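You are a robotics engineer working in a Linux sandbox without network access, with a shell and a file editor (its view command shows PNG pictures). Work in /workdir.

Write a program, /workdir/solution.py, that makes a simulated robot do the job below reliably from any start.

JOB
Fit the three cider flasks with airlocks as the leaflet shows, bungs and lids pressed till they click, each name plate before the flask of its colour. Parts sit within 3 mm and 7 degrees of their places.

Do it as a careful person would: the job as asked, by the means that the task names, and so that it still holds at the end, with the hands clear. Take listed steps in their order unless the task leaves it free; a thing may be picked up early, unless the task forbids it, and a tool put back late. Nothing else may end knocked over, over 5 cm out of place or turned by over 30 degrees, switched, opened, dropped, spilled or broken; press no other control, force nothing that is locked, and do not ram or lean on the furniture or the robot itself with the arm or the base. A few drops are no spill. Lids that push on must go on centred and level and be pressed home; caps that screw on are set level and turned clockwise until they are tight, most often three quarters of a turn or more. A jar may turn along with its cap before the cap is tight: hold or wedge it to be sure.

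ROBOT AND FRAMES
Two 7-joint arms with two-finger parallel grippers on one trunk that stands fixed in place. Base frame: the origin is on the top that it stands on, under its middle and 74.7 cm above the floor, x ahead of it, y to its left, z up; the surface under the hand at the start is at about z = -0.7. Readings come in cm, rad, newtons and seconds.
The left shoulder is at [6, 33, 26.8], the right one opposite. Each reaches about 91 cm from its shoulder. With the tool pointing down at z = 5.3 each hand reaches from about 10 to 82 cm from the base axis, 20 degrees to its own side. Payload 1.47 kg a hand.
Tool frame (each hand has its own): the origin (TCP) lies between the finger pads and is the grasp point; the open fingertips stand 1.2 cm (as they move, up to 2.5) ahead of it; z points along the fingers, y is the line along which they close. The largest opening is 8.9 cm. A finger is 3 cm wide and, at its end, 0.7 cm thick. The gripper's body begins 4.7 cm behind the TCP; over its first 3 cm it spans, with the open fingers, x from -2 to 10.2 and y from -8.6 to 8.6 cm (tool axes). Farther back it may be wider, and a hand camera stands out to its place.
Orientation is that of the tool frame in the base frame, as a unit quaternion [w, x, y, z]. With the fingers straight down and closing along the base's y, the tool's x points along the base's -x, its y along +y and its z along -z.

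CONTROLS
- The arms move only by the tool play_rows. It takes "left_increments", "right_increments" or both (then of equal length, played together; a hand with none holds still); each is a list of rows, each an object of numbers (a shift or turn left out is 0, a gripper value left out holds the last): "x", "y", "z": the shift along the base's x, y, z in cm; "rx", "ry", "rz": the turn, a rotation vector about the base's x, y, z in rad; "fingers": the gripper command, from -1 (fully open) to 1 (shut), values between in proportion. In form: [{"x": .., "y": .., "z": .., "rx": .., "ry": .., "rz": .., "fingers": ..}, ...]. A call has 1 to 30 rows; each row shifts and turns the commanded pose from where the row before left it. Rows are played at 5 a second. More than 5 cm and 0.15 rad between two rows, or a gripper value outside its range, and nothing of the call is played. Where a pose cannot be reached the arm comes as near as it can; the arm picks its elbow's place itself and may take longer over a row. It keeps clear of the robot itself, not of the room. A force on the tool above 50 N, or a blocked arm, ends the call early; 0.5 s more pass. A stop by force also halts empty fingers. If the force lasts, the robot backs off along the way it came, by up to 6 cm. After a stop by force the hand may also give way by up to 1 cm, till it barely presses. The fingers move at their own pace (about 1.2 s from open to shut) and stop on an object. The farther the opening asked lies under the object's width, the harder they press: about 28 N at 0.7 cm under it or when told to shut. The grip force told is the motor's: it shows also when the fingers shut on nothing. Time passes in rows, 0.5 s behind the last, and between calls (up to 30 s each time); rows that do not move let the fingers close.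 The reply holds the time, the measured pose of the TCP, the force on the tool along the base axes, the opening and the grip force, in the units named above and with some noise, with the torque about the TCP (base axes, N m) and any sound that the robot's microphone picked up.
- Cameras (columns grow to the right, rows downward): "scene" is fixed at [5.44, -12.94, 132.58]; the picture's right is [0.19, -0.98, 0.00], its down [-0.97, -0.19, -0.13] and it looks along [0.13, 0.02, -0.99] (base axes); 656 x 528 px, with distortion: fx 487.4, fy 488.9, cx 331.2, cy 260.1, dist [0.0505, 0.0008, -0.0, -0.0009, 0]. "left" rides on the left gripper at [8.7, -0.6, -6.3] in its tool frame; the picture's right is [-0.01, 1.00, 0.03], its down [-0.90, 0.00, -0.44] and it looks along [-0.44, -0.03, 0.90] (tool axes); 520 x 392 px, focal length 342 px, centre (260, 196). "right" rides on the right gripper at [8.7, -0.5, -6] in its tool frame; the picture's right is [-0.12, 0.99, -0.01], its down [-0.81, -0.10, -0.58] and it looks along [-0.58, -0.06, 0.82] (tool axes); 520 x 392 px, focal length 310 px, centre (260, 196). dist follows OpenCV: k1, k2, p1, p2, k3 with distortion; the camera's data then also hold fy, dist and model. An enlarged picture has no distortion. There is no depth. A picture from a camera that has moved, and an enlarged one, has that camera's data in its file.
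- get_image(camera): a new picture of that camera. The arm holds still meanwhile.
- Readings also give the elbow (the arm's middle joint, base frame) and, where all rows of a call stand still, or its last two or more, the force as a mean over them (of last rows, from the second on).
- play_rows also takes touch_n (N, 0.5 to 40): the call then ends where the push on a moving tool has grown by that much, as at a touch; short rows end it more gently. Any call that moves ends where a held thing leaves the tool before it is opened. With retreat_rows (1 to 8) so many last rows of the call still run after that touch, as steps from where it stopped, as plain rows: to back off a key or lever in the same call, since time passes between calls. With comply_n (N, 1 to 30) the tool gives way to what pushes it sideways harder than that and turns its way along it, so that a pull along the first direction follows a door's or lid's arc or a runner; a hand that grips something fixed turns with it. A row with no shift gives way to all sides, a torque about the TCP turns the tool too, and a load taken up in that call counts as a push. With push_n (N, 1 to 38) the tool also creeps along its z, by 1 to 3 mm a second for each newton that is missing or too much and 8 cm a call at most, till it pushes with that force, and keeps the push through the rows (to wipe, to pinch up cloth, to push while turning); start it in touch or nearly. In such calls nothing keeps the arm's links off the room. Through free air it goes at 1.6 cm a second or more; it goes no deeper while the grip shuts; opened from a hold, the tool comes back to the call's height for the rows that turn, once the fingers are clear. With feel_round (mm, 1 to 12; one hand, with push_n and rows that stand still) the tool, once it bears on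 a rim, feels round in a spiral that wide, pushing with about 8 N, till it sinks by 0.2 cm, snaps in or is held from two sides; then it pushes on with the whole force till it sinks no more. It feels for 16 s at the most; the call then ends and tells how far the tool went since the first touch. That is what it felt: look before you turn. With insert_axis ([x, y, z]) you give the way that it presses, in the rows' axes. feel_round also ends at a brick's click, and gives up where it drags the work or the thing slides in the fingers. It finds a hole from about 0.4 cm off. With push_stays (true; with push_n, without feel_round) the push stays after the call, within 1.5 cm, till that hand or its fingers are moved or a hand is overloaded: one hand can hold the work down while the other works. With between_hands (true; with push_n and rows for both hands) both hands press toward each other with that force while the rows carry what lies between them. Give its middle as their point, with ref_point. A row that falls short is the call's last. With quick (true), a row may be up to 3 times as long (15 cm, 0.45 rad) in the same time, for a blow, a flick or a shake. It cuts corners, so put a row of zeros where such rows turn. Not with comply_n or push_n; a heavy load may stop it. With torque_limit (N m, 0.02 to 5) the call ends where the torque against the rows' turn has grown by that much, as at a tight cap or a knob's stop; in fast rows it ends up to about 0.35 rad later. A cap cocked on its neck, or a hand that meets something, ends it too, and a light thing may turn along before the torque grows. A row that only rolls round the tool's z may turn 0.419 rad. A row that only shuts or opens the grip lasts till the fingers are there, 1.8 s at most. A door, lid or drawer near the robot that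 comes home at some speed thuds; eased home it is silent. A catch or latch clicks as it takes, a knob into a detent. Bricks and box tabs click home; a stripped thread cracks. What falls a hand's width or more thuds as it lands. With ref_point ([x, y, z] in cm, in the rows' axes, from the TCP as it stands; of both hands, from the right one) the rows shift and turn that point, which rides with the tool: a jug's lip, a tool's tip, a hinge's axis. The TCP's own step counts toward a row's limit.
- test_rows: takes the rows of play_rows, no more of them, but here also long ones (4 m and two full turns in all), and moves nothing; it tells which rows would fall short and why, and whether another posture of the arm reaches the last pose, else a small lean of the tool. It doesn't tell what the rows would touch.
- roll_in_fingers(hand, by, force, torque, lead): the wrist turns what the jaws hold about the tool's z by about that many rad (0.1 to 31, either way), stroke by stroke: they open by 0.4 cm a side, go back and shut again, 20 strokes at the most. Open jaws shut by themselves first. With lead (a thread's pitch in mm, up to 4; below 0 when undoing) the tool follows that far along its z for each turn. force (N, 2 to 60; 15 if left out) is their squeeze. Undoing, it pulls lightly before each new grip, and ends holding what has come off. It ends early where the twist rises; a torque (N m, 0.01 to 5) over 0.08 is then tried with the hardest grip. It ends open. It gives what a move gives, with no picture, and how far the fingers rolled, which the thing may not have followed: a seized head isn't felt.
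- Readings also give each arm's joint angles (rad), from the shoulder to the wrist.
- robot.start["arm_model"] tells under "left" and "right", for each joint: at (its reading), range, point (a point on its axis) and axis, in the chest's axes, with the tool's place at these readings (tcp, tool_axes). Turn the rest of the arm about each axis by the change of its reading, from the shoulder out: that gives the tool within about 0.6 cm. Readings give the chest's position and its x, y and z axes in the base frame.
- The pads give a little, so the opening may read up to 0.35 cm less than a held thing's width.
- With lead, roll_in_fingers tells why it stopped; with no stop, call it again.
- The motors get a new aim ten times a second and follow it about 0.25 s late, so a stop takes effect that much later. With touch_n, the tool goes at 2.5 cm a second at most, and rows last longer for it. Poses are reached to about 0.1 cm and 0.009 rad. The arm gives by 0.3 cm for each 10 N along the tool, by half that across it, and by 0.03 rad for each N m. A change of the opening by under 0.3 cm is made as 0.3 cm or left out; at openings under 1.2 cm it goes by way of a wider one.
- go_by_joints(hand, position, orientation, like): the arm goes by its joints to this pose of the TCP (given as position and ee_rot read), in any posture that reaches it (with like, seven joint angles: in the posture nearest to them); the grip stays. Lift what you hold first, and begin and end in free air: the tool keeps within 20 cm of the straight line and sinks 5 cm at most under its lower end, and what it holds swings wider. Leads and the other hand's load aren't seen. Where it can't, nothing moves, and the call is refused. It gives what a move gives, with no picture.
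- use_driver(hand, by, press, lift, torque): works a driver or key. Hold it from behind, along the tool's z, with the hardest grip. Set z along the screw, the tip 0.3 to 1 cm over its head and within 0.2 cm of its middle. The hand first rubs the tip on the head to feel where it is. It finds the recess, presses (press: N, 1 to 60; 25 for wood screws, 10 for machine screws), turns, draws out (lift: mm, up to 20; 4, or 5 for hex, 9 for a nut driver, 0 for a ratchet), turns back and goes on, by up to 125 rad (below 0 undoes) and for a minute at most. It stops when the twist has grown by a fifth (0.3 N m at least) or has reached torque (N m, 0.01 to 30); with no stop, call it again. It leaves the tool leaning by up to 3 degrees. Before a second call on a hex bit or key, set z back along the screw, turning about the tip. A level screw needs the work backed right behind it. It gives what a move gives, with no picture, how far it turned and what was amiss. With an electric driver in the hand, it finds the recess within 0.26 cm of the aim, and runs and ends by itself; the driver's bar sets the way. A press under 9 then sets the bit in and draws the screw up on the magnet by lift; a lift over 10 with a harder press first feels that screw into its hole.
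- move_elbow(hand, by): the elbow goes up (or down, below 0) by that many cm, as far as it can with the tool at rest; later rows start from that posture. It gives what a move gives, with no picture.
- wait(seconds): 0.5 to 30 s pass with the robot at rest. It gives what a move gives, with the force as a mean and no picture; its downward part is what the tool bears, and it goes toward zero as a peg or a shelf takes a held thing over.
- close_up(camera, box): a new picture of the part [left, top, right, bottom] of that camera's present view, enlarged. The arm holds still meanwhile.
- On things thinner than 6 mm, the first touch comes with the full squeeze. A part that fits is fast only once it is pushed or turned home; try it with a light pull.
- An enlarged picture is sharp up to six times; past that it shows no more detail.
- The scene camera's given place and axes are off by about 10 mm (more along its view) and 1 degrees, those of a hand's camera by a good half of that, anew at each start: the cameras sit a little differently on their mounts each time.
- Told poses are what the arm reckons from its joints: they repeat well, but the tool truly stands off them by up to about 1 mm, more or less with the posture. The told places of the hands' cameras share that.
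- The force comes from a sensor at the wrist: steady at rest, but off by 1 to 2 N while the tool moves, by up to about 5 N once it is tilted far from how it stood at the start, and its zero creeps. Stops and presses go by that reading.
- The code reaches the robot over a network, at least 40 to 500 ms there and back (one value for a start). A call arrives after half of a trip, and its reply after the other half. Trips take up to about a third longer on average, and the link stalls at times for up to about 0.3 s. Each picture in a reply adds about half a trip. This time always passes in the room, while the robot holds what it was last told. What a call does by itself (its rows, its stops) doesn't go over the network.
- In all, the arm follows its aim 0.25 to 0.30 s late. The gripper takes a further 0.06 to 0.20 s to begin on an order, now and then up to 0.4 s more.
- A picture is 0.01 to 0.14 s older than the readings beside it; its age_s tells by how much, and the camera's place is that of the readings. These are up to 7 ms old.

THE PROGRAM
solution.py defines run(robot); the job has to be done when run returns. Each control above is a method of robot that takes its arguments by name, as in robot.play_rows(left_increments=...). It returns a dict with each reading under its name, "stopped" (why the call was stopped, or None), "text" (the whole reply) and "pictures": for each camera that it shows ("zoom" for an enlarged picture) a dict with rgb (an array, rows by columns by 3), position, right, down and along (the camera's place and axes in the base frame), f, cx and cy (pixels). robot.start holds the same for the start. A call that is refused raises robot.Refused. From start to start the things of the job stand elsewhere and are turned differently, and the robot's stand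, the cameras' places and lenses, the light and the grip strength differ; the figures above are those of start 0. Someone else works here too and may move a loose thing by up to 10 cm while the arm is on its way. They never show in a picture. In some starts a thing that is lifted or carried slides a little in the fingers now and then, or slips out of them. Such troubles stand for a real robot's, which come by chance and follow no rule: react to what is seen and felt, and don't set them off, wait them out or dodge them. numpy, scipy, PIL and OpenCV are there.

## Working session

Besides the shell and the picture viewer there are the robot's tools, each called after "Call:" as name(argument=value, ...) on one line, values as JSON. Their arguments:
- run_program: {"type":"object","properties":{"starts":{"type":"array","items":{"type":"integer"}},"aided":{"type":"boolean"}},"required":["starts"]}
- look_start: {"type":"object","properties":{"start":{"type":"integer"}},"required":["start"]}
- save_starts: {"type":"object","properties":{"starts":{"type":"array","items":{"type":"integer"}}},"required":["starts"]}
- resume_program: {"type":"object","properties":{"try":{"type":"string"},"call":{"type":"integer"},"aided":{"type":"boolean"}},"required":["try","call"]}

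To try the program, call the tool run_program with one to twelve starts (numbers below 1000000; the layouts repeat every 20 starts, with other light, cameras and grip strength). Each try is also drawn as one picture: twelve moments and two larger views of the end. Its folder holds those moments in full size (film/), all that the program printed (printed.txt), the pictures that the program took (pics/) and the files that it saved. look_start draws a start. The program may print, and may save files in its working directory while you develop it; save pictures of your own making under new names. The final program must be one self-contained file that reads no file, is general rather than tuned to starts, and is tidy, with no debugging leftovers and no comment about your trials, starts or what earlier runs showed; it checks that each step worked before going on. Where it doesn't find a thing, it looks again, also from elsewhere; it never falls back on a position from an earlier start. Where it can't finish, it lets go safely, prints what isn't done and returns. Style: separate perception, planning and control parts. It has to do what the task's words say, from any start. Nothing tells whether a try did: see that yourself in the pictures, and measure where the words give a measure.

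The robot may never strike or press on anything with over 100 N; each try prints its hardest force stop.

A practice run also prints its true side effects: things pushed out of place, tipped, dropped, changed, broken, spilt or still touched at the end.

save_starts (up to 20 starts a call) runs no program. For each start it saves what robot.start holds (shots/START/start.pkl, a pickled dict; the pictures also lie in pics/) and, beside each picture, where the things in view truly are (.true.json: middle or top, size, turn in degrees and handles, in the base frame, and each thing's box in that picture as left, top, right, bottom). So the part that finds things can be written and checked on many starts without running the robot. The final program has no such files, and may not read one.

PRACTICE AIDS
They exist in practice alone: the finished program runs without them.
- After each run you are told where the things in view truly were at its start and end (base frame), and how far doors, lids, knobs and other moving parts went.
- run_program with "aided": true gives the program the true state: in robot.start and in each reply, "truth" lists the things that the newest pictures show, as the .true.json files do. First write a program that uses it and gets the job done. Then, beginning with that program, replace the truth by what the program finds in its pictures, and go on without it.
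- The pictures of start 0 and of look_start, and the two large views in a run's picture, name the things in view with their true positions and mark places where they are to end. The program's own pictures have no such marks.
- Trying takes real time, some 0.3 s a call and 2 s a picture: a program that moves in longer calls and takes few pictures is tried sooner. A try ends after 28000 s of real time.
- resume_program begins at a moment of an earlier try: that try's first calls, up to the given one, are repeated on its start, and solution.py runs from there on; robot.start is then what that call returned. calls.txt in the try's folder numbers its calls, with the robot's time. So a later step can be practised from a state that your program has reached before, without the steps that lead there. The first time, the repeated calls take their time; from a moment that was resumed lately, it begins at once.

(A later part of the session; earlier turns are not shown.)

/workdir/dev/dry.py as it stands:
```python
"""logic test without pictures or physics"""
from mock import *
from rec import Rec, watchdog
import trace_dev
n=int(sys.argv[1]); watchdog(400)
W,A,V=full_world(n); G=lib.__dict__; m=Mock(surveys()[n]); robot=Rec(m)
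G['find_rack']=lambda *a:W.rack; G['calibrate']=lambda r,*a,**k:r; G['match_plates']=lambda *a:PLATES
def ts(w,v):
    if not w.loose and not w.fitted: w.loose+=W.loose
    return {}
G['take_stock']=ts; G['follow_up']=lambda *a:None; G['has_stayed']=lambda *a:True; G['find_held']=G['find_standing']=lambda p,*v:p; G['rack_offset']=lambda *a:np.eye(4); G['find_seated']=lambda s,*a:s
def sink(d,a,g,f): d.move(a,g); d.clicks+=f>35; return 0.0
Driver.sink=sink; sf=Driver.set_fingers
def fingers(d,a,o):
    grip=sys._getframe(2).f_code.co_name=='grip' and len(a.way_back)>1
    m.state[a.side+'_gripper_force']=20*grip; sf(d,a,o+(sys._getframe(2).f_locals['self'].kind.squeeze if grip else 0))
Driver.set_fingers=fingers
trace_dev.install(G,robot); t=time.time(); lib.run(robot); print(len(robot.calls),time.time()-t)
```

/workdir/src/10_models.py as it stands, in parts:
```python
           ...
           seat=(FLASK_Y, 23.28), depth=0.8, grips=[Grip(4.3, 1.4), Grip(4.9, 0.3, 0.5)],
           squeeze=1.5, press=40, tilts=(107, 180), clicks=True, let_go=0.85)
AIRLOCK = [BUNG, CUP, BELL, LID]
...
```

```bash
cd /workdir; cat src/30_planning.py
```

```text
# ======================================================================================
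# Planning: free space and the ways through it
# ======================================================================================

CRUISE_LEVEL = 31.0  # over the table; nothing on it is taller, and all long moves stay above it
CRUISE_SLACK = 0.3  # how far from their limits the joints stay in long moves
WORK_SLACK = 0.12
LOOK_BACK = 9.5  # how far the hand stands off to see past its fingers
HAND_MARGIN = 0.25
LINK_MARGIN = 1.5
SELF_MARGIN = 2.5  # the robot stops an arm that comes nearer to itself
FAR = 5.0  # clearances are not told apart beyond this


def gaps(spheres, others):
    """The least distance between two sets of spheres, for each of many pairs of sets."""
    here, there = spheres[..., :3], others[..., :3]
    squares = (length(here) ** 2)[..., None] + (length(there) ** 2)[..., None, :]
    apart = np.sqrt(np.maximum(squares - 2 * here @ np.swapaxes(there, -1, -2), 0))
    return (apart - spheres[..., 3:] - others[..., None, :, 3]).min(axis=(-1, -2))


def lookout(arm, heading, pitch):
    """A high, compact posture, turned inward by heading, its camera tipped outward by pitch."""
    shoulder, elbow = -0.1, 1.0
    wrist = np.pi - shoulder - elbow - np.radians(pitch) + np.arcsin(arm.mount[0, 2])
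    return np.array([np.radians(heading), shoulder, 0, elbow, 0, wrist, 0])


@dataclass(eq=False)
class Visit:
    """A way down from cruise level: by a pose to look from, and one straight above the goal."""

    arm: Arm
    entry_posture: np.ndarray
    entry: np.ndarray
    look: np.ndarray
    above: np.ndarray
    goal: np.ndarray
    cost: float

    def moved(self, motion):
        return replace(self, look=motion @ self.look, above=motion @ self.above, goal=motion @ self.goal)


class Space:
    """The room that one arm has, with its fingers at one or more openings and perhaps a load."""

    def __init__(self, world, arm, other_arm, openings, load=None, ignore=()):
        self.arm, self.table, self.things = arm, world.table, world.things(but=ignore)
        self.hand = np.vstack([hand_spheres(opening, arm.mount) for opening in np.atleast_1d(openings)])
        self.load = np.pad(load.corners, ((0, 0), (0, 1))) if load else np.empty((0, 4))
        self.load = self.load[::1 + len(self.load) // 30]
        self.robot = np.vstack([MAST - (0, 0, 0, SELF_MARGIN - LINK_MARGIN), other_arm])
        self.things += [Thing(ARM_GUARD, thing.pose) for thing in self.things if thing.shape is ARM_FOOT]

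    def from_things(self, spheres):
        centres, radii = spheres[..., :3].reshape(-1, 3), spheres[..., 3].ravel()
        clear = np.full(len(centres), FAR)
        for thing in self.things:
            near = np.flatnonzero(length(centres - thing.middle) < thing.radius + radii + FAR)
            if len(near):
                clear[near] = np.minimum(clear[near], thing.distance(centres[near]) - radii[near])
        return clear.reshape(spheres.shape[:-1]).min(axis=-1, initial=FAR)

    def height(self, spheres):
        return (spheres[..., 2] - spheres[..., 3]).min(axis=-1) - self.table

    def hand_room(self, tools):
        """The clearance that the hand has to spare at each tool pose."""
        hand = carried_spheres(tools, self.hand)
        return np.minimum(self.from_things(hand) - HAND_MARGIN, FAR * self.height(hand))

    def laden_hand(self, tools):
        return carried_spheres(tools, np.vstack([self.hand, self.load]))

    def laden_room(self, tools):
        return self.from_things(self.laden_hand(tools)) - HAND_MARGIN

    def arm_room(self, postures):
        """The clearance that the links have to spare, and the whole arm from the robot itself."""
        links, hand = self.arm.link_spheres(postures), self.laden_hand(self.arm.tool_at(postures))
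        joints = np.concatenate([[joint] * len(row) for joint, row in LINKS])
        moving = links[:, joints > 0]
        own = np.min([gaps(hand, links[:, joints < 5]), gaps(links[:, joints > 3], links[:, joints < 2]),
                      gaps(hand, self.robot), gaps(moving, self.robot)], axis=0)
        return np.minimum(own - SELF_MARGIN, np.minimum(self.from_things(moving), self.height(moving)) - LINK_MARGIN)

    def cruise_room(self, postures):
        """As arm_room, for a hand and forearm that also have to stay above the cruise level."""
        forearm = self.arm.link_spheres(postures)[:, -11:]
        outer = np.concatenate([self.laden_hand(self.arm.tool_at(postures)), forearm], axis=1)
        return np.min([self.arm_room(postures) - 1.0, self.from_things(outer) - LINK_MARGIN,
                       self.height(outer) - CRUISE_LEVEL], axis=0)

    def effort(self, postures, start):
        """How awkward each posture is, and how far from a start."""
        travel = np.abs(postures - start) @ (0.25, 0.15, 0.25, 0.1, 0.2, 0.1, 0.08)
        twist = 0.3 * np.abs(postures[:, [2, 4]]).sum(axis=1) + 3 * ramp(postures[:, 1], -0.7, -1.4)
        strain = ramp(self.arm.slack(postures), 0.7, 0.0) + 2 * ramp(postures[:, 3], 1.0, 0.4)
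        return travel + twist + strain + sum(4 * ramp(length(postures - bad), 0.9, 0.3) for bad in self.arm.shunned)

    def stand_offs(self, tools, distance):
        """For each tool pose, one farther back along the fingers, swerving if need be, and the room on the way."""
        backs, room = tools.copy(), np.full(len(tools), -FAR)
        for swerve in (0, 0.3 * Y, -0.3 * Y, 0.4 * X, -0.4 * X):
            tight = np.flatnonzero(room < 0.5)
            if len(tight):
                ends = tools[tight] @ shifted(distance * (swerve - Z))
                gained = self.laden_room(np.linspace(tools[tight], ends, 6)[1:]).min(axis=0)
                better = gained > room[tight] + 0.1
                backs[tight[better]], room[tight[better]] = ends[better], gained[better]
        return backs, room

    def visit(self, tools, lift, start):
        """The easiest visit to any of some tool poses, or None."""
        tools = tools[self.hand_room(tools) > 0]
        if not len(tools):
            return None
        aboves = shifted(lift * Z) @ tools
        looks, room = self.stand_offs(aboves, LOOK_BACK - lift)
        room = np.minimum(room, self.hand_room(np.linspace(tools, aboves, 3)).min(axis=0))
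        free = np.flatnonzero(room > 0)
        postures, index = self.arm.solve(tools[free], swivels=16)
        index = free[index]
        costs = self.effort(postures, start) + ramp(room, 1.0, 0.0)[index]
        order = np.argsort(costs)[:150]
        order = order[(self.arm.slack(postures[order]) > WORK_SLACK) & (self.arm_room(postures[order]) > 0)]
        for _ in range(min(len(order), 6)):
            best, which = order[0], index[order[0]]
            way_out = self.way_out(postures[best], tools[which], aboves[which], looks[which])
            if way_out:
                entry, posture = way_out
                cost = (costs[best] + self.effort(posture[None], start)[0]) / 2
                return Visit(self.arm, posture, entry, looks[which], aboves[which], tools[which], cost)
            order = order[length(postures[order] - postures[best]) > 0.5]
            if not len(order):
                break
        return None

    def followed(self, posture, poses):
        """The posture at the end of a row of tool poses, if the arm has room all along it."""
        postures = self.arm.follow(posture, poses)
        if postures is None or self.arm.slack(postures).min() < WORK_SLACK or self.arm_room(postures).min() < 0:
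            return None
        return postures[-1] if np.abs(np.diff([posture, *postures], axis=0)).max() < 0.4 else None

    def way_out(self, posture, goal, above, look):
        """A tool pose at cruise level that straight moves lead to from a goal, and the posture there."""
        posture = self.followed(posture, straight_line(goal, above, 3.0) + straight_line(above, look, 3.0))
        if posture is None:
            return None
        outward = unit((look[:3, 3] - self.arm.shoulder) * (1, 1, 0))
        rise = max(CRUISE_LEVEL + 1.0 - self.height(self.laden_hand(look)), 0.0)
        for out, aside in ((0, 0), (-10, 0), (12, 0), (-20, 0), (22, 0), (8, 20), (8, -20), (-8, 28), (-8, -28)):
            entry = shifted(out * outward + aside * np.cross(Z, outward) + rise * Z) @ look
            poses = np.array(straight_line(look, entry, 3.0))
            if self.laden_room(poses).min() > HAND_MARGIN:
                end = self.followed(posture, poses)
                if end is not None and self.cruises(end[None])[0]:
                    return entry, end
        return None

    def at_ease(self, postures):
        """Whether each posture keeps well away from the joints' limits and from a stretched elbow."""
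        return (self.arm.slack(postures) > CRUISE_SLACK) & (postures[..., 1] > -1.1) & (postures[..., 3] > 0.75)

    def cruises(self, postures):
        """Whether each posture is fit to begin or end a long move."""
        return self.at_ease(postures) & (self.cruise_room(postures) > 0)

    def viewpoints(self, target, direction, distance, upward=np.zeros(3)):
        """Postures at cruise level, best first, from which the camera sees a target.

        They are near the wanted direction and distance, with the picture's top towards upward.
        """
        dome = [np.cos(lean) * Z + np.sin(lean) * level_direction(full_circle(10)) for lean in (0.2, 0.5, 0.8)]
        rays = np.vstack([unit(direction + 1e-3), *dome])
        eyes = target + distance * np.vstack([rays, 1.25 * rays])
        blocked = np.any([thing.hides(target, eyes) & (thing.distance(target[None]) > 1) for thing in self.things], 0)
        x, y, z = unit(target - eyes).T
        aimed = shifted(eyes) @ turned(Z, np.arctan2(y, x)) @ turned(Y, np.arccos(z))
        cameras = (aimed[:, None] @ turned(Z, full_circle(12))).reshape(-1, 4, 4)
        tools = cameras @ inverse(self.arm.mount)
        astray = 5 * length(rays - rays[0])
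        costs = np.repeat(np.concatenate([astray, astray + 0.6]) + 3 * blocked, 12)
        costs += cameras[:, :3, 1] @ upward + 2 * ramp(tools[:, 2, 2], -0.7, 0.0)
        costs += 10 * (self.height(self.laden_hand(tools)) < CRUISE_LEVEL)
        postures, index = self.arm.solve(tools, swivels=8)
        postures = postures[np.argsort(costs[index] + self.effort(postures, self.arm.posture))[:400]]
        postures = postures[self.cruises(postures)]
        eyes = (self.arm.tool_at(postures) @ self.arm.mount)[:, :3, 3]
        sights = np.insert(np.linspace(eyes, target, 12, axis=1)[:, 3:], 3, 4.0, axis=2)
        hidden = np.minimum(gaps(sights, self.arm.link_spheres(postures)), gaps(sights, self.robot)) < 0
        return postures[np.argsort(hidden, kind="stable")]

    def detours(self, start, goal, count=500):
        """Postures at cruise level by way of which a joint motion might go, the nearest first."""
        chance, tucked = np.random.default_rng(0), lookout(self.arm, 0, -15)
        tucked[[0, 6]] = (start + goal)[[0, 6]] / 2
        vias = chance.dirichlet((1, 1, 0.5), count) @ [start, goal, tucked]
        vias += np.linspace(0, 1.2, count)[:, None] * chance.normal(size=(count, 7))
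        vias = vias[self.cruises(vias)]
        return vias[np.argsort(length(vias - start) ** 2 + length(vias - goal) ** 2)]

    def routes(self, start, goal):
        """Rows of postures from start to goal with free joint motions between them, the most direct first."""
        def is_free(here, there):
            sweep = np.linspace(here, there, 2 + int(np.abs(there - here).max() / 0.08))
            return self.cruise_room(sweep).min() >= needed

        needed = min(0.0, self.cruise_room(np.array([start, goal])).min() - 0.2)
        if is_free(start, goal):
            yield self.stops(start, goal)
        firsts, lasts = [], []
        for via in self.detours(start, goal):
            chains = []
            if is_free(start, via):
                firsts.append(via)
                chains = [[via, last] for last in lasts]
            if is_free(via, goal):
                lasts.append(via)
                chains = [[via] if first is via else [first, via] for first in firsts]
            for chain in sorted(chains, key=lambda chain: length(chain[-1] - chain[0]))[:4]:
                if is_free(chain[0], chain[-1]):
                    yield [stop for leg in itertools.pairwise([start, *chain, goal]) for stop in self.stops(*leg)]
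                    break

    def stops(self, start, goal):
        """Cuts a joint motion into pieces in which the tool stays near the straight line."""
        shares = np.linspace(0, 1, 9)
        for count in range(1, 8):
            stops = np.linspace(start, goal, count + 1)
            track = self.arm.tool_at(np.linspace(stops[:-1], stops[1:], len(shares)))[..., :3, 3]
            chord = track[0] + shares[:, None, None] * (track[-1] - track[0])
            sag = np.minimum(track[0], track[-1])[:, 2] - track[..., 2]
            if length(track - chord).max() < 14 and sag.max() < 3:
                break
        return list(stops[1:])


def parking(world, arm):
    """The lookout that is turned as far outward as the wall allows."""
    postures = np.array([lookout(arm, heading, -15) for heading in range(50, -81, -10)])
    room = Space(world, arm, MAST, FULL_OPENING).cruise_room(postures)
    best = np.argmax(np.minimum(room, 0))
    return postures[best + np.cumprod(room[best + 1:] > 0).sum()]


def working_space(world, arms, arm, openings, **details):
    """The room that an arm has while the other one is parked."""
    other = arms[arm is arms[0]]
    return Space(world, arm, other.spheres(other.parking), openings, **details)


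# ======================================================================================
# Planning: grasps and transfers
# ======================================================================================

PICK_PLAY = 1.3  # how much wider than a part the fingers open to come down on it
PLACE_PLAY = 0.7  # and to leave it
LOWEST_GRIP = 0.3  # how near to the table they come


@dataclass(eq=False)
class Grasp:
    """A tool pose in the frame of a part, and the part's width there."""

    pose: np.ndarray
    width: float
    cost: float


@dataclass(eq=False)
class Transfer:
    """How one arm takes a part to its seat or, if there is none, to another place on the bench."""

    part: Thing
    grasp: Grasp
    pick: Visit
    place: Visit
    seat: Thing = None

    @property
    def cost(self):
        return self.grasp.cost + self.pick.cost + self.place.cost


def fingertip_place(grip, scale, lean, reach):
    """Where in a part's xz plane the fingertips come, so that no corner of them is more than reach past its axis."""
    x, z = PAD_WIDTH * (2 * lean / np.pi - 0.5) - grip.aside, grip.low * scale
    if reach < FAR:
        x = min(x, reach - PAD_WIDTH * np.cos(lean))
        z = max(z + min(x, 0) * np.tan(lean), LOWEST_GRIP)
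    return np.array([x, 0, z]) + PAD_WIDTH / 2 * np.array([np.cos(lean), 0, np.sin(lean)])


def grasps(part):
    """Ways to hold a part, the tool leaning about the line along which it closes; the easiest come first.

    They come from the part's top, unless it stands on that.
    """
    kind, found = part.shape, []
    frame, grips, reaches, widest = np.eye(4), kind.grips, [FAR], kind.solids[0].corners
    if not is_upright(part):
        grips = [grip for grip in grips if grip.width > 0.95 * np.ptp(widest[:, 0])]
        reaches = [widest[:, 1].max() * part.scale - LOWEST_GRIP]
    if part.pose[2, 2] < -0.5:
        frame = shifted(kind.height * part.scale * Z) @ turned(X, np.pi)
        grips = [Grip(grips[0].width, kind.height - widest[:, 2].max() + LOWEST_GRIP, np.pi / 2)]
    elif 0.6 < reaches[0] < FAR:
        reaches.append(0.6)
    tilts = np.radians(np.linspace(-90, 90, 13 if kind.is_round else 25))
    for grip, tilt, reach in itertools.product(grips, tilts, reaches):
        lean, width = abs(tilt), grip.width * part.scale
        tip = fingertip_place(grip, part.scale, lean, reach) * (np.sign(tilt), 1, 1)
        pose = turned(Z, grip.spin) @ shifted(tip) @ turned(Y, np.pi - tilt) @ shifted(-fingertip(width) * Z)
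        low_camera = max(tilt, 0) * (6 if width < EDGE_ON_WIDTH else 1.5)
        cost = 0.5 * lean + 1.2 * lean ** 2 + low_camera + grip.cost + (reach < reaches[0])
        found.append(Grasp(frame @ pose, width, cost))
    return sorted(found, key=lambda grasp: grasp.cost)


def closings(part):
    """A part's widths, each with the frames about its widest solid whose y runs across it there, more or less level."""
    kind = part.shape
    frame = part.pose @ shifted(part.scale * kind.solids[0].frame[:3, 3])
    ends = part.pose @ shifted(part.scale * kind.middle) @ turned(X, [-np.pi / 2, np.pi / 2])
    spins = [full_circle(24)] if kind.is_round else [full_circle(2), full_circle(2) + np.pi / 2]
    for frames in [frame @ turned(Z, spin) for spin in spins] + [ends]:
        width = np.ptp(part.corners @ frames[0, :3, 1])
        frames = frames[np.abs(frames[:, 2, 1]) < 0.45]
        if len(frames) and width + PICK_PLAY < FULL_OPENING:
            yield width, frames


def pinches(part, bite):
    """A part's widths, each with many tool poses in which the pads reach over it by at least some bite."""
    solid, floor = part.shape.solids[0], part.corners[:, 2].min() + LOWEST_GRIP
    core = np.mgrid[-1:1:5j, -1:1:5j, -1:1:5j].reshape(3, -1).T * solid.half * (Z if solid.is_round else 1)
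    core = np.unique(part.to_world(carried(solid.frame, core)), axis=0)
    offsets = [(x, 0, z) for x in (0, -0.6, 0.6, -1.2, 1.2, -2.6, 2.6) for z in (1.0, 0.4, -0.6, -1.5)]
    for width, frames in closings(part):
        tips = (frames[:, None, None] @ turned(Y, full_circle(24))[:, None] @ shifted(offsets)).reshape(-1, 4, 4)
        tips = tips[tips[:, 2, 2] < -0.2]
        lowest = tips[:, 2, 3] - np.abs(tips[:, 2, :2]) @ (PAD_WIDTH / 2, (width + PICK_PLAY) / 2 + 0.7)
        tips = tips @ shifted(np.outer(np.maximum(floor - lowest, 0) / tips[:, 2, 2], Z))
        x, _, z = carried(inverse(tips), core).T
        tips = tips[np.minimum(PAD_WIDTH / 2 - np.abs(x), -z).max(axis=0) > bite]
        yield width, np.random.default_rng(0).permutation(tips)[:800] @ shifted(-fingertip(width) * Z)


def spun(part):
    """The poses that all put a part in the same place; in one of them its y is level."""
    if not part.shape.is_round:
        return part.pose @ turned(Z, full_circle(2))
    return part.pose @ turned(Z, np.arctan2(part.pose[2, 1], part.pose[2, 0]) + full_circle(24))


def nearest_spin(part, other):
    """Of the poses that put a part in the same place, the one nearest to the pose of another."""
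    relative = inverse(part.pose) @ other.pose
    spin = np.arctan2(relative[1, 0] - relative[0, 1], relative[0, 0] + relative[1, 1])
    return part.pose @ turned(Z, spin if part.shape.is_round else np.pi * np.round(spin / np.pi))


def free_spots(world, arms):
    """Roomy places on the bench within easy reach, the best first."""
    spots = world.bench_grid(4.0).reshape(-1, 3)
    room = np.min([thing.distance(spots) for thing in world.things()] + [length(spots) - 10], axis=0)
    reaches = np.array([length((spots - arm.shoulder)[:, :2]) for arm in arms])
    awkward = ramp(reaches, 60, 85) + ramp(reaches, 35, 15)
    costs = awkward.mean(axis=0) + 2 * awkward.min(axis=0)
    costs += 3 * ramp(room, 14, 4) + length(spots - world.rack.middle) / 60
    for _ in range(8):
        best = spots[np.argmin(costs + 100 * (room < 6))]
        costs[length(spots - best) < 12] = np.inf
        yield best


def bench_visits(world, arms, opening, height):
    """Visits that bring upright fingers to a height over free places on the bench."""
    upright = turned(Z, full_circle(12)) @ turned(Y, np.pi)
    for spot in free_spots(world, arms):
        tools = shifted(spot + (height + fingertip(opening)) * Z) @ upright
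        for arm in sorted(arms, key=lambda arm: length(arm.shoulder - world.rack.middle)):
            if visit := working_space(world, arms, arm, opening).visit(tools, 1.0, arm.posture):
                yield visit


class Planner:
    """Plans how one part is moved."""

    def __init__(self, world, arms, part):
        self.world, self.arms, self.part = world, arms, part
        self.holds = [(arm, grasp) for grasp in grasps(part) for arm in arms]
        self.pick_here = cache(lambda arm, grasp: self.pick(arm, grasp, spun(part)))

    def visit(self, arm, grasp, poses, play, lift, start):
        load, openings = replace(self.part, pose=inverse(grasp.pose)), (grasp.width, grasp.width + play)
        space = working_space(self.world, self.arms, arm, openings, load=load, ignore=[self.part])
        return space.visit(poses @ grasp.pose, lift, start)

    def pick(self, arm, grasp, poses):
        on_table = self.part.corners[:, 2].min() < self.world.table + 1 and self.part.shape.is_round
        return self.visit(arm, grasp, poses, PICK_PLAY, 0.8 + (0 if on_table else self.part.shape.depth), arm.posture)

    def place(self, arm, grasp, poses, start):
        return self.visit(arm, grasp, poses, PLACE_PLAY, self.part.shape.depth + 1.3, start)

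    def transfer(self, poses):
        """The easiest way to take the part to any of some poses in one grasp, or None."""
        best = None
        for arm, grasp in self.holds:
            if best and grasp.cost + 1.0 > best.cost:
                break
            pick = self.pick_here(arm, grasp)
            place = pick and self.place(arm, grasp, poses, pick.entry_posture)
            if place and (not best or grasp.cost + pick.cost + place.cost < best.cost):
                best = Transfer(self.part, grasp, pick, place)
        return best

    def to_seat(self, seat):
        transfer = self.transfer(shifted(seat.shape.let_go * Z) @ spun(seat))
        return transfer and replace(transfer, seat=seat)

    def seating_grasps(self, seat):
        """The easiest few arms and grasps with which the part could be put into a seat."""
        poses = shifted(seat.shape.let_go * Z) @ spun(seat)
        able = ((arm, grasp) for grasp in grasps(seat) for arm in self.arms
                if self.place(arm, grasp, poses, arm.posture))
        return list(itertools.islice(able, 3))

    def to_bench(self, attitude, onward):
        """A transfer that rests the part on the bench so that one of some arms and grasps can take it on, or None."""
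        if not any(self.pick_here(arm, grasp) for arm, grasp in self.holds):
            return None
        rested = resting(self.part.shape, self.part.scale, attitude, 0.0)
        for spot in free_spots(self.world.without(self.part), self.arms):
            poses = shifted(spot) @ turned(Z, full_circle(12)) @ rested.pose
            handy = [spun(replace(rested, pose=pose))[::2] for pose in poses
                     if any(self.pick(arm, grasp, pose[None]) for arm, grasp in onward)]
            if handy and (transfer := self.transfer(np.vstack(handy))):
                return transfer
        return None

    def towards(self, seat):
        """The first transfer on the part's way to a seat: it is stood up or, failing that, laid on its side."""
        kind, onward = seat.shape, self.seating_grasps(seat)
        lying = resting(kind, seat.scale, turned(Y if kind.is_round else -X, np.radians(kind.tilts[0])), 0.0)
        righting = [grasp for grasp in grasps(lying) if 0.4 < -grasp.pose[2, 2] < 0.8]
        return onward and (self.to_bench(np.eye(4), onward)
                           or self.to_bench(lying.pose, list(itertools.product(self.arms, righting))))

    def into_the_open(self):
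        """A transfer that takes the part out of a tight place by whatever can be got hold of, or None."""
        part = self.part
        rested = resting(part.shape, part.scale, part.pose, 0.0)
        for bite, arm in itertools.product((0.9, 0.3), self.arms):
            for width, tools in pinches(part, bite):
                space = working_space(self.world, self.arms, arm, (width, width + PICK_PLAY), ignore=[part])
                pick = space.visit(tools, 0.8, arm.posture)
                for spot in free_spots(self.world.without(part), self.arms) if pick else ():
                    grasp = Grasp(inverse(part.pose) @ pick.goal, width, 0.0)
                    poses = shifted(spot) @ turned(Z, full_circle(12)) @ rested.pose
                    if place := self.place(arm, grasp, poses, pick.entry_posture):
                        return Transfer(part, grasp, pick, place)
        return None


def next_transfer(world, arms, seat):
    """What to move next so as to fill a seat: a part for it, straight or by way of the bench, or a part in its way."""
    def plans():
        yield from (Planner(world, arms, part).to_seat(seat) for part in parts)
        yield from (Planner(world, arms, part).towards(seat) for part in parts)
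        for part, other in itertools.product(parts, world.parts(*AIRLOCK)):
            if other is not part and length(other.middle - [part.middle, seat.middle]).min() < 15:
                unhindered = Planner(world.without(other), arms, part)
                if unhindered.to_seat(seat) or unhindered.towards(seat):
                    yield Planner(world, arms, other).to_bench(np.eye(4), [(arm, grasps(other)[0]) for arm in arms])
        for planner in (Planner(world, arms, part) for part in parts):
            yield planner.seating_grasps(seat) and planner.into_the_open()

    parts = sorted(world.parts(seat.shape), key=lambda part: world.rack.to_local(part.middle)[0])
    parts = [part for part in parts if length(part.middle - seat.middle) < 4] or parts
    return next(filter(None, plans()), None)
```

```bash
cd /workdir; sed -i 's/clicks=True, let_go=0.85)/clicks=True, let_go=0.65)/' src/10_models.py; sed -i 's/^# A lid is let go before it meets the cup.s rim: a held one/# A lid is let go before it bears on the cup: a held one/' src/10_models.py; grep -n "A lid is let go" src/10_models.py; python dev/build.py dev/x_dev.py; cd tmp; timeout 500 python ../dev/dry.py 10 | tail -3
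```

```text
286:# A lid is let go before it bears on the cup: a held one jolts the cup, and the bell in it then slides aside.
2468 lines
 458    0 press_home None clicks 6 
All three flasks are fitted.
464 35.31316423416138
```

Call:
run_program(starts=[130,131,133,134], aided=true)

```text
start 130: the program ran to its end; ended at 815 s after 120 calls; force stops 0; side effects: none; picture: runs/044_start130/film.png
truly, at the start (base frame, cm): airlock cup middle [88.9, 5.3, 3.2], turned -41.0 degrees; airlock bell middle [57.0, -8.7, 1.3], turned -134.0 degrees; red name plate middle [10.0, 14.4, 2.3], turned 25.0 degrees; airlock cup middle [73.6, -17.3, 3.2], turned 134.0 degrees; airlock bell middle [44.4, 21.8, 1.3], turned -95.0 degrees; yellow name plate middle [16.6, 17.4, 2.3], turned 25.0 degrees; airlock cup middle [41.6, -9.9, 3.2], turned -149.0 degrees; airlock bell middle [74.9, 18.1, 1.3], turned 55.0 degrees; green name plate middle [3.4, 11.3, 2.3], turned 25.0 degrees; rubber bung middle [22.0, -7.6, 1.0], turned 101.0 degrees; airlock lid middle [10.7, -19.4, 0.7], turned -141.0 degrees; rubber bung middle [31.9, -8.3, 1.0], turned -108.0 degrees; airlock lid middle [51.1, -12.4, 0.7], turned -175.0 degrees; rubber bung middle [-6.9, -9.9, 1.0], turned -7.0 degrees; airlock lid middle [31.7, -17.5, 0.7], turned -158.0 degrees; airlock rest middle [65.1, 4.7, 2.2], turned 178.0 degrees
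truly, at the end (base frame, cm): airlock cup middle [88.9, 5.3, 3.2], turned -41.0 degrees; airlock bell middle [57.0, -8.7, 1.3], turned -134.0 degrees; red name plate middle [10.0, 14.4, 2.3], turned 25.0 degrees; airlock cup middle [73.6, -17.3, 3.2], turned 134.0 degrees; airlock bell middle [44.4, 21.8, 1.3], turned -95.0 degrees; yellow name plate middle [16.6, 17.4, 2.3], turned 25.0 degrees; airlock cup middle [41.6, -9.9, 3.2], turned -149.0 degrees; airlock bell middle [74.9, 18.1, 1.3], turned 55.0 degrees; green name plate middle [3.4, 11.3, 2.3], turned 25.0 degrees; rubber bung middle [22.0, -7.6, 1.0], turned 101.0 degrees; airlock lid middle [10.7, -19.4, 0.7], turned -141.0 degrees; rubber bung middle [31.9, -8.3, 1.0], turned -108.0 degrees; airlock lid middle [51.1, -12.4, 0.7], turned -175.0 degrees; rubber bung middle [-6.9, -9.9, 1.0], turned -7.0 degrees; airlock lid middle [31.7, -17.5, 0.7], turned -158.0 degrees
/0 w3.8 tilt 0->0 seat True 
 109  748 set_fingers 5.07 -> 5.08 0.1 
Setback: the right arm has no free way.
 109  748 next_transfer ======== left bung@[31.89 -8.32  0.85]/0 w3.8 tilt 0->0 seat True 
 110  754 set_fingers 5.07 -> 5.08 0.1 
Setback: the right arm has no free way.
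 110  754 next_transfer ======== left bung@[31.89 -8.32  0.85]/0 w3.8 tilt 0->0 seat True 
 111  760 set_fingers 5.07 -> 5.08 0.1 
Setback: the right arm has no free way.
 111  760 next_transfer ======== left bung@[31.89 -8.32  0.85]/0 w3.8 tilt 0->0 seat True 
 112  766 set_fingers 5.07 -> 5.08 0.0 
Setback: the right arm has no free way.
 112  766 next_transfer ======== left bung@[31.89 -8.32  0.85]/0 w3.8 tilt 0->0 seat True 
 113  772 set_fingers 5.07 -> 5.08 0.1 
Setback: the right arm has no free way.
 113  772 next_transfer ======== left bung@[31.89 -8.32  0.85]/0 w3.8 tilt 0->0 seat True 
 114  778 set_fingers 5.07 -> 5.08 0.0 
Setback: the right arm has no free way.
 114  778 next_transfer ======== left bung@[31.89 -8.32  0.85]/0 w3.8 tilt 0->0 seat True 
 115  785 set_fingers 5.07 -> 5.08 0.0 
Setback: the right arm has no free way.
 115  785 next_transfer ======== left bung@[31.89 -8.32  0.85]/0 w3.8 tilt 0->0 seat True 
 116  791 set_fingers 5.07 -> 5.08 0.0 
Setback: the right arm has no free way.
 116  791 next_transfer ======== left bung@[31.89 -8.32  0.85]/0 w3.8 tilt 0->0 seat True 
 117  797 set_fingers 5.07 -> 5.08 0.0 
Setback: the right arm has no free way.
 117  797 next_transfer ======== left bung@[31.89 -8.32  0.85]/0 w3.8 tilt 0->0 seat True 
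 118  803 set_fingers 5.07 -> 5.08 0.0 
Setback: the right arm has no free way.
 118  803 next_transfer ======== left bung@[31.89 -8.32  0.85]/0 w3.8 tilt 0->0 seat True 
 119  809 set_fingers 5.07 -> 5.08 0.0 
Setback: the right arm has no free way.
 119  809 next_transfer ======== left bung@[31.89 -8.32  0.85]/0 w3.8 tilt 0->0 seat True 
 120  815 set_fingers 5.07 -> 5.08 0.0 
Setback: the right arm has no free way.
Not done: the name plate of the left flask, the bung of the left flask, the cup of the left flask, the bell of the left flask, the lid of the left flask, the name plate of the middle flask, the bung of the middle flask, the cup of the middle flask, the bell of the middle flask, the lid of the middle flask, the name plate of the right flask, the bung of the right flask, the cup of the right flask, the bell of the right flask, the lid of the right flask.
  # calls 120 pics 14 sim 815 robot wall 566 own 736

start 131: the program ran to its end; ended at 653 s after 157 calls; force stops 0; side effects: none; picture: runs/044_start131/film.png
truly, at the start (base frame, cm): airlock cup middle [53.2, -15.1, 3.9], turned 123.0 degrees; airlock bell middle [84.6, 1.8, 1.8], turned 74.0 degrees; red name plate middle [16.7, 14.5, 2.9], turned -166.0 degrees; airlock cup middle [60.7, 13.4, 3.9], turned 34.0 degrees; airlock bell middle [75.2, -9.1, 1.8], turned -53.0 degrees; yellow name plate middle [1.3, 10.8, 2.9], turned -166.0 degrees; airlock cup middle [46.3, 9.6, 3.9], turned 37.0 degrees; airlock bell middle [78.5, -22.8, 1.8], turned 121.0 degrees; green name plate middle [9.0, 12.7, 2.9], turned 14.0 degrees; rubber bung middle [16.5, -13.9, 1.5], turned 59.0 degrees; airlock lid middle [43.5, -13.4, 1.2], turned -154.0 degrees; rubber bung middle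 [5.2, -17.6, 1.5], turned 146.0 degrees; airlock lid middle [38.8, -29.9, 1.2], turned -145.0 degrees; rubber bung middle [-15.9, 3.5, 1.5], turned -1.0 degrees; airlock lid middle [32.5, -13.3, 1.2], turned -84.0 degrees
truly, at the end (base frame, cm): airlock cup middle [53.2, -15.1, 3.9], turned 123.0 degrees; airlock bell middle [84.6, 1.8, 1.8], turned 74.0 degrees; red name plate middle [16.6, 14.5, 2.9], turned -166.0 degrees; airlock cup middle [60.7, 13.4, 3.9], turned 34.0 degrees; airlock bell middle [75.2, -9.1, 1.8], turned -53.0 degrees; yellow name plate middle [1.4, 10.8, 2.9], turned -166.0 degrees; airlock cup middle [46.3, 9.6, 3.9], turned 37.0 degrees; airlock bell middle [78.5, -22.8, 1.8], turned 121.0 degrees; green name plate middle [9.0, 12.6, 2.9], turned 14.0 degrees; rubber bung middle [16.5, -13.9, 1.5], turned 59.0 degrees; airlock lid middle [43.5, -13.4, 1.2], turned -154.0 degrees; rubber bung middle [5.2, -17.6, 1.5], turned 146.0 degrees; airlock lid middle [38.8, -29.9, 1.2], turned -145.0 degrees; rubber bung middle [-15.9, 3.5, 1.5], turned -1.0 degrees; airlock lid middle [32.5, -13.3, 1.2], turned -84.0 degrees; slotted block middle [9.0, 12.6, 0.8], turned -166.0 degrees
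  622 set_fingers 5.39 -> 5.45 0.0 
Setback: the right arm has no free way.
 146  622 next_transfer ======== left bung@[ 16.42 -13.98   1.33]/0 w4.1 tilt 0->0 seat True 
 147  624 set_fingers 5.39 -> 5.45 0.0 
Setback: the right arm has no free way.
 147  624 next_transfer ======== left bung@[ 16.42 -13.98   1.33]/0 w4.1 tilt 0->0 seat True 
 148  628 set_fingers 5.39 -> 5.45 0.0 
Setback: the right arm has no free way.
 148  628 next_transfer ======== left bung@[ 16.42 -13.98   1.33]/0 w4.1 tilt 0->0 seat True 
 149  630 set_fingers 5.39 -> 5.45 0.1 
Setback: the right arm has no free way.
 149  630 next_transfer ======== left bung@[ 16.42 -13.98   1.33]/0 w4.1 tilt 0->0 seat True 
 150  633 set_fingers 5.39 -> 5.45 0.0 
Setback: the right arm has no free way.
 150  633 next_transfer ======== left bung@[ 16.42 -13.98   1.33]/0 w4.1 tilt 0->0 seat True 
 151  636 set_fingers 5.39 -> 5.45 0.1 
Setback: the right arm has no free way.
 151  636 next_transfer ======== left bung@[ 16.42 -13.98   1.33]/0 w4.1 tilt 0->0 seat True 
 152  638 set_fingers 5.39 -> 5.45 0.0 
Setback: the right arm has no free way.
 152  638 next_transfer ======== left bung@[ 16.42 -13.98   1.33]/0 w4.1 tilt 0->0 seat True 
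 153  641 set_fingers 5.39 -> 5.45 0.0 
Setback: the right arm has no free way.
 153  641 next_transfer ======== left bung@[ 16.42 -13.98   1.33]/0 w4.1 tilt 0->0 seat True 
 154  644 set_fingers 5.39 -> 5.45 0.0 
Setback: the right arm has no free way.
 154  644 next_transfer ======== left bung@[ 16.42 -13.98   1.33]/0 w4.1 tilt 0->0 seat True 
 155  647 set_fingers 5.39 -> 5.45 0.1 
Setback: the right arm has no free way.
 155  647 next_transfer ======== left bung@[ 16.42 -13.98   1.33]/0 w4.1 tilt 0->0 seat True 
 156  650 set_fingers 5.39 -> 5.45 0.0 
Setback: the right arm has no free way.
 156  650 next_transfer ======== left bung@[ 16.42 -13.98   1.33]/0 w4.1 tilt 0->0 seat True 
 157  653 set_fingers 5.39 -> 5.45 0.0 
Setback: the right arm has no free way.
Not done: the name plate of the left flask, the bung of the left flask, the cup of the left flask, the bell of the left flask, the lid of the left flask, the name plate of the middle flask, the bung of the middle flask, the cup of the middle flask, the bell of the middle flask, the lid of the middle flask, the name plate of the right flask, the bung of the right flask, the cup of the right flask, the bell of the right flask, the lid of the right flask.
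  # calls 157 pics 19 sim 653 robot wall 491 own 471

start 133: the program ran to its end; ended at 972 s after 495 calls; force stops 0; side effects: none; picture: runs/044_start133/film.png
truly, at the start (base frame, cm): airlock cup middle [36.1, 51.3, 3.8], turned 108.0 degrees; red name plate middle [33.9, -17.9, 2.7], turned 96.0 degrees; airlock cup middle [51.7, 58.1, 3.8], turned 65.0 degrees; airlock bell middle [17.7, 68.7, 1.6], turned 80.0 degrees; yellow name plate middle [34.7, -26.1, 2.7], turned -84.0 degrees; airlock cup middle [47.7, 68.8, 3.8], turned -50.0 degrees; airlock bell middle [49.2, 26.3, 1.6], turned -25.0 degrees; green name plate middle [33.1, -9.8, 2.7], turned -84.0 degrees; rubber bung middle [49.8, 8.4, 1.3], turned -134.0 degrees; airlock lid middle [40.2, 59.0, 1.0], turned -90.0 degrees; rubber bung middle [47.6, -9.1, 1.3], turned -79.0 degrees; airlock lid middle [46.9, -23.3, 1.0], turned 109.0 degrees; rubber bung middle [41.0, 66.8, 1.3], turned 124.0 degrees; airlock lid middle [58.4, 42.6, 1.0], turned 172.0 degrees; airlock rest middle [27.8, 57.8, 1.2], turned -93.0 degrees; leaflet middle [64.8, 70.6, 12.2], turned -86.0 degrees
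truly, at the end (base frame, cm): airlock cup middle [35.1, 10.2, 21.3], turned 36.0 degrees; red name plate middle [22.9, 35.6, 2.6], turned 94.0 degrees; airlock cup middle [33.1, 36.3, 21.3], turned 40.0 degrees; yellow name plate middle [23.8, 22.6, 2.6], turned 94.0 degrees; airlock cup middle [34.1, 23.2, 21.3], turned -31.0 degrees; green name plate middle [24.8, 9.5, 2.6], turned -87.0 degrees; rubber bung middle [33.1, 36.4, 18.3], turned -100.0 degrees; airlock lid middle [34.1, 23.2, 25.4], turned -146.0 degrees; rubber bung middle [35.0, 10.2, 18.3], turned -75.0 degrees; airlock lid middle [35.1, 10.2, 25.4], turned 123.0 degrees; rubber bung middle [34.1, 23.3, 18.3], turned 67.0 degrees; airlock lid middle [33.1, 36.3, 25.4], turned 163.0 degrees
w_up lid@[58.41 42.57  1.06]/0 err[ 0.01 -0.03  0.06]/0 share 1.00 like 0.47 losses 1 
 412  822 has_stayed True 
 415  828 set_fingers 2.99 -> 4.63 28.0 
 422  838 find_held moved [-0.06 -0.03  0.17] 0.1deg err[-0.05 -0.02 -0.08]/0 
 422  838 rack_offset [0.03 0.1  0.  ] 
 430  850 centre [-0.   -0.01  0.09] 
 430  850 insert True clicks 4 
 431  852 set_fingers 5.33 -> 5.32 0.1 
 433  855 set_fingers 1.50 -> 1.53 0.1 
  # heard 435 snap
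 435  860 sink 40 -> 0.09 side [0.14 0.07] clicks 5 
 435  860 press_home None clicks 5 
 439  865 next_transfer ======== left lid@[ 46.7  -23.36   1.06]/0 w4.5 tilt 0->0 seat True 
 440  868 set_fingers 5.79 -> 5.84 0.1 
 443  873 follow_up lid@[ 46.92 -23.33   1.06]/0 err[ 0.02 -0.03  0.06]/0 share 1.00 like 0.48 losses 1 
 445  878 has_stayed True 
 448  884 set_fingers 2.99 -> 4.44 27.8 
  # stop 454 stopped in row 3 (left hand): the held thing left the tool; the commanded pose is now the measured one
Setback: the lid has left the fingers.
 459  902 look_at [34.92 10.32  1.76] [('left', array([50.05,  2.59, 44.65]))] 
 461  906 look_at [34.92 10.32  1.76] [('left', array([27.36, 10.45, 47.25]))] 
 461  906 take_stock views 2 missing [] doubt [lid@[40.55  4.69  3.87]/107 lid@[38.58 17.35  2.17]/107] (3s)
 461  906 next_transfer ======== right lid@[34.99 10.14 25.39]/0 w4.5 tilt 0->0 seat True 
 462  912 set_fingers 5.79 -> 5.73 0.0 
  # joints off 465 right [-0.14  0.03 -0.05  1.21 -0.01  1.78  0.04] [-0.58  0.03  0.4   1.22 -0.03  1.78  0.05] None
 468  926 follow_up lid@[34.99 10.06 25.39]/0 err[-0.11 -0.14 -0.11]/0 share 1.00 like 0.48 losses 2 
 470  931 has_stayed True 
 473  937 set_fingers 2.99 -> 4.72 27.9 
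 480  945 find_held moved [0.09 0.   0.79] 0.1deg err[-0.06 -0.07 -0.02]/2 
 480  945 rack_offset [ 0.01 -0.05  0.  ] 
 482  946 find_held moved [ 0.02  0.   -0.01] 0.1deg err[-0.03 -0.09 -0.05]/2 
 482  946 rack_offset [-0.   -0.05  0.  ] 
 484  951 centre [ 0.   -0.02  0.03] 
 484  951 insert True clicks 5 
 485  952 set_fingers 5.19 -> 5.17 0.0 
 487  956 set_fingers 1.50 -> 1.48 0.2 
  # heard 489 snap
 489  961 sink 40 -> 0.06 side [-0.02  0.04] clicks 6 
 489  961 press_home None clicks 6 
  # joints off 494 right [-0.25  0.04  0.05  1.2  -0.01  1.8   0.07] [-0.14  0.04 -0.08  1.2   0.    1.79  0.06] None
  # joints off 495 right [-1.4  -0.1   0.    1.    0.    2.02  0.  ] [-1.2  -0.1  -0.16  1.   -0.02  2.02  0.02] None
All three flasks are fitted.
  # calls 495 pics 73 sim 972 robot wall 962 own 134

start 134: the program ran to its end; ended at 785 s after 482 calls; force stops 0; side effects: none; picture: runs/044_start134/film.png
truly, at the start (base frame, cm): 
truly, at the end (base frame, cm): airlock cup middle [41.4, -38.7, 20.1], turned -123.0 degrees; red name plate middle [28.1, -15.3, 2.3], turned -82.0 degrees; airlock cup middle [39.6, -26.3, 20.1], turned -35.0 degrees; airlock bell middle [37.8, -13.9, 22.5], turned 6.0 degrees; yellow name plate middle [29.9, -27.7, 2.3], turned -82.0 degrees; airlock cup middle [37.9, -13.9, 20.1], turned -96.0 degrees; green name plate middle [31.6, -40.2, 2.3], turned -82.0 degrees; rubber bung middle [41.3, -38.8, 17.3], turned 34.0 degrees; airlock lid middle [39.6, -26.3, 24.1], turned -46.0 degrees; rubber bung middle [37.8, -13.9, 17.3], turned 48.0 degrees; airlock lid middle [37.9, -13.9, 24.1], turned -149.0 degrees; rubber bung middle [39.6, -26.3, 17.3], turned -153.0 degrees; airlock lid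 middle [41.4, -38.7, 24.1], turned 179.0 degrees
0.86]/0 w4.3 tilt 15->15 seat True 
 373  622 set_fingers 5.61 -> 5.62 0.0 
 376  628 follow_up lid@[41.44 17.28  0.86]/0 share 1.00 like 0.58 losses 0 
 378  632 has_stayed True 
 381  636 set_fingers 2.81 -> 4.21 27.7 
 388  646 find_held moved [0.1  0.08 0.24] 0.0deg 
 388  646 rack_offset [0.1  0.05 0.  ] 
 394  652 centre [ 0.01 -0.01 -0.02] 
 394  652 insert True clicks 3 
 395  654 set_fingers 5.01 -> 4.99 0.1 
 397  656 set_fingers 1.50 -> 1.52 0.1 
  # heard 399 snap
 399  661 sink 40 -> -0.12 side [ 0.1  -0.01] clicks 4 
 399  661 press_home None clicks 4 
 403  665 next_transfer ======== left lid@[47.67 -0.88  0.86]/0 w4.3 tilt 0->0 seat True 
 404  666 set_fingers 5.61 -> 5.62 0.0 
 410  678 follow_up lid@[47.6  -0.91  0.86]/0 share 1.00 like 0.52 losses 0 
 412  682 has_stayed True 
 415  686 set_fingers 2.81 -> 4.41 27.7 
 422  696 find_held moved [-0.01 -0.02  0.06] 0.1deg 
 422  696 rack_offset [0.02 0.13 0.  ] 
 426  700 centre [-0.    0.03  0.04] 
 426  700 insert True clicks 4 
 427  701 set_fingers 5.11 -> 5.07 0.0 
 429  705 set_fingers 1.50 -> 1.48 0.0 
  # heard 431 snap
 431  710 sink 40 -> -0.12 side [-0.02 -0.05] clicks 5 
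 431  710 press_home None clicks 5 
 435  714 next_transfer ======== right lid@[ 54.24 -46.58   0.86]/0 w4.3 tilt 0->0 seat True 
 436  716 set_fingers 5.61 -> 5.66 0.0 
 441  725 follow_up lid@[ 54.17 -46.46   0.86]/0 err[-0.03 -0.06  0.16]/0 share 1.00 like 0.45 losses 0 
 443  729 has_stayed False 
Setback: the lid has been moved.
 447  734 look_at [ 54.17 -46.46   1.61] [('right', array([ 71.79, -52.85,  42.93]))] 
 449  737 look_at [ 54.17 -46.46   1.61] [('right', array([ 49.79, -44.18,  46.79]))] 
 449  737 take_stock views 2 missing [] doubt [] (4s)
 449  737 next_transfer ======== right lid@[ 59.63 -45.81   0.86]/0 w4.3 tilt 0->0 seat True 
 450  742 set_fingers 5.61 -> 5.66 0.0 
 453  746 follow_up lid@[ 59.56 -45.74   0.86]/0 err[-0.14 -0.04  0.16]/0 share 1.00 like 0.55 losses 1 
 455  750 has_stayed True 
 458  754 set_fingers 2.81 -> 4.41 28.4 
 465  762 find_held moved [ 0.02  0.07 -0.01] 0.1deg err[-0.16 -0.09  0.13]/0 
 465  762 rack_offset [-0.01 -0.    0.  ] 
 472  770 centre [0.03 0.02 0.03] 
 472  770 insert True clicks 5 
 473  771 set_fingers 5.11 -> 5.07 0.1 
 475  774 set_fingers 1.50 -> 1.48 0.0 
  # heard 477 snap
 477  778 sink 40 -> -0.11 side [ 0.13 -0.04] clicks 6 
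 477  778 press_home None clicks 6 
All three flasks are fitted.
  # calls 482 pics 71 sim 785 robot wall 795 own 109
```

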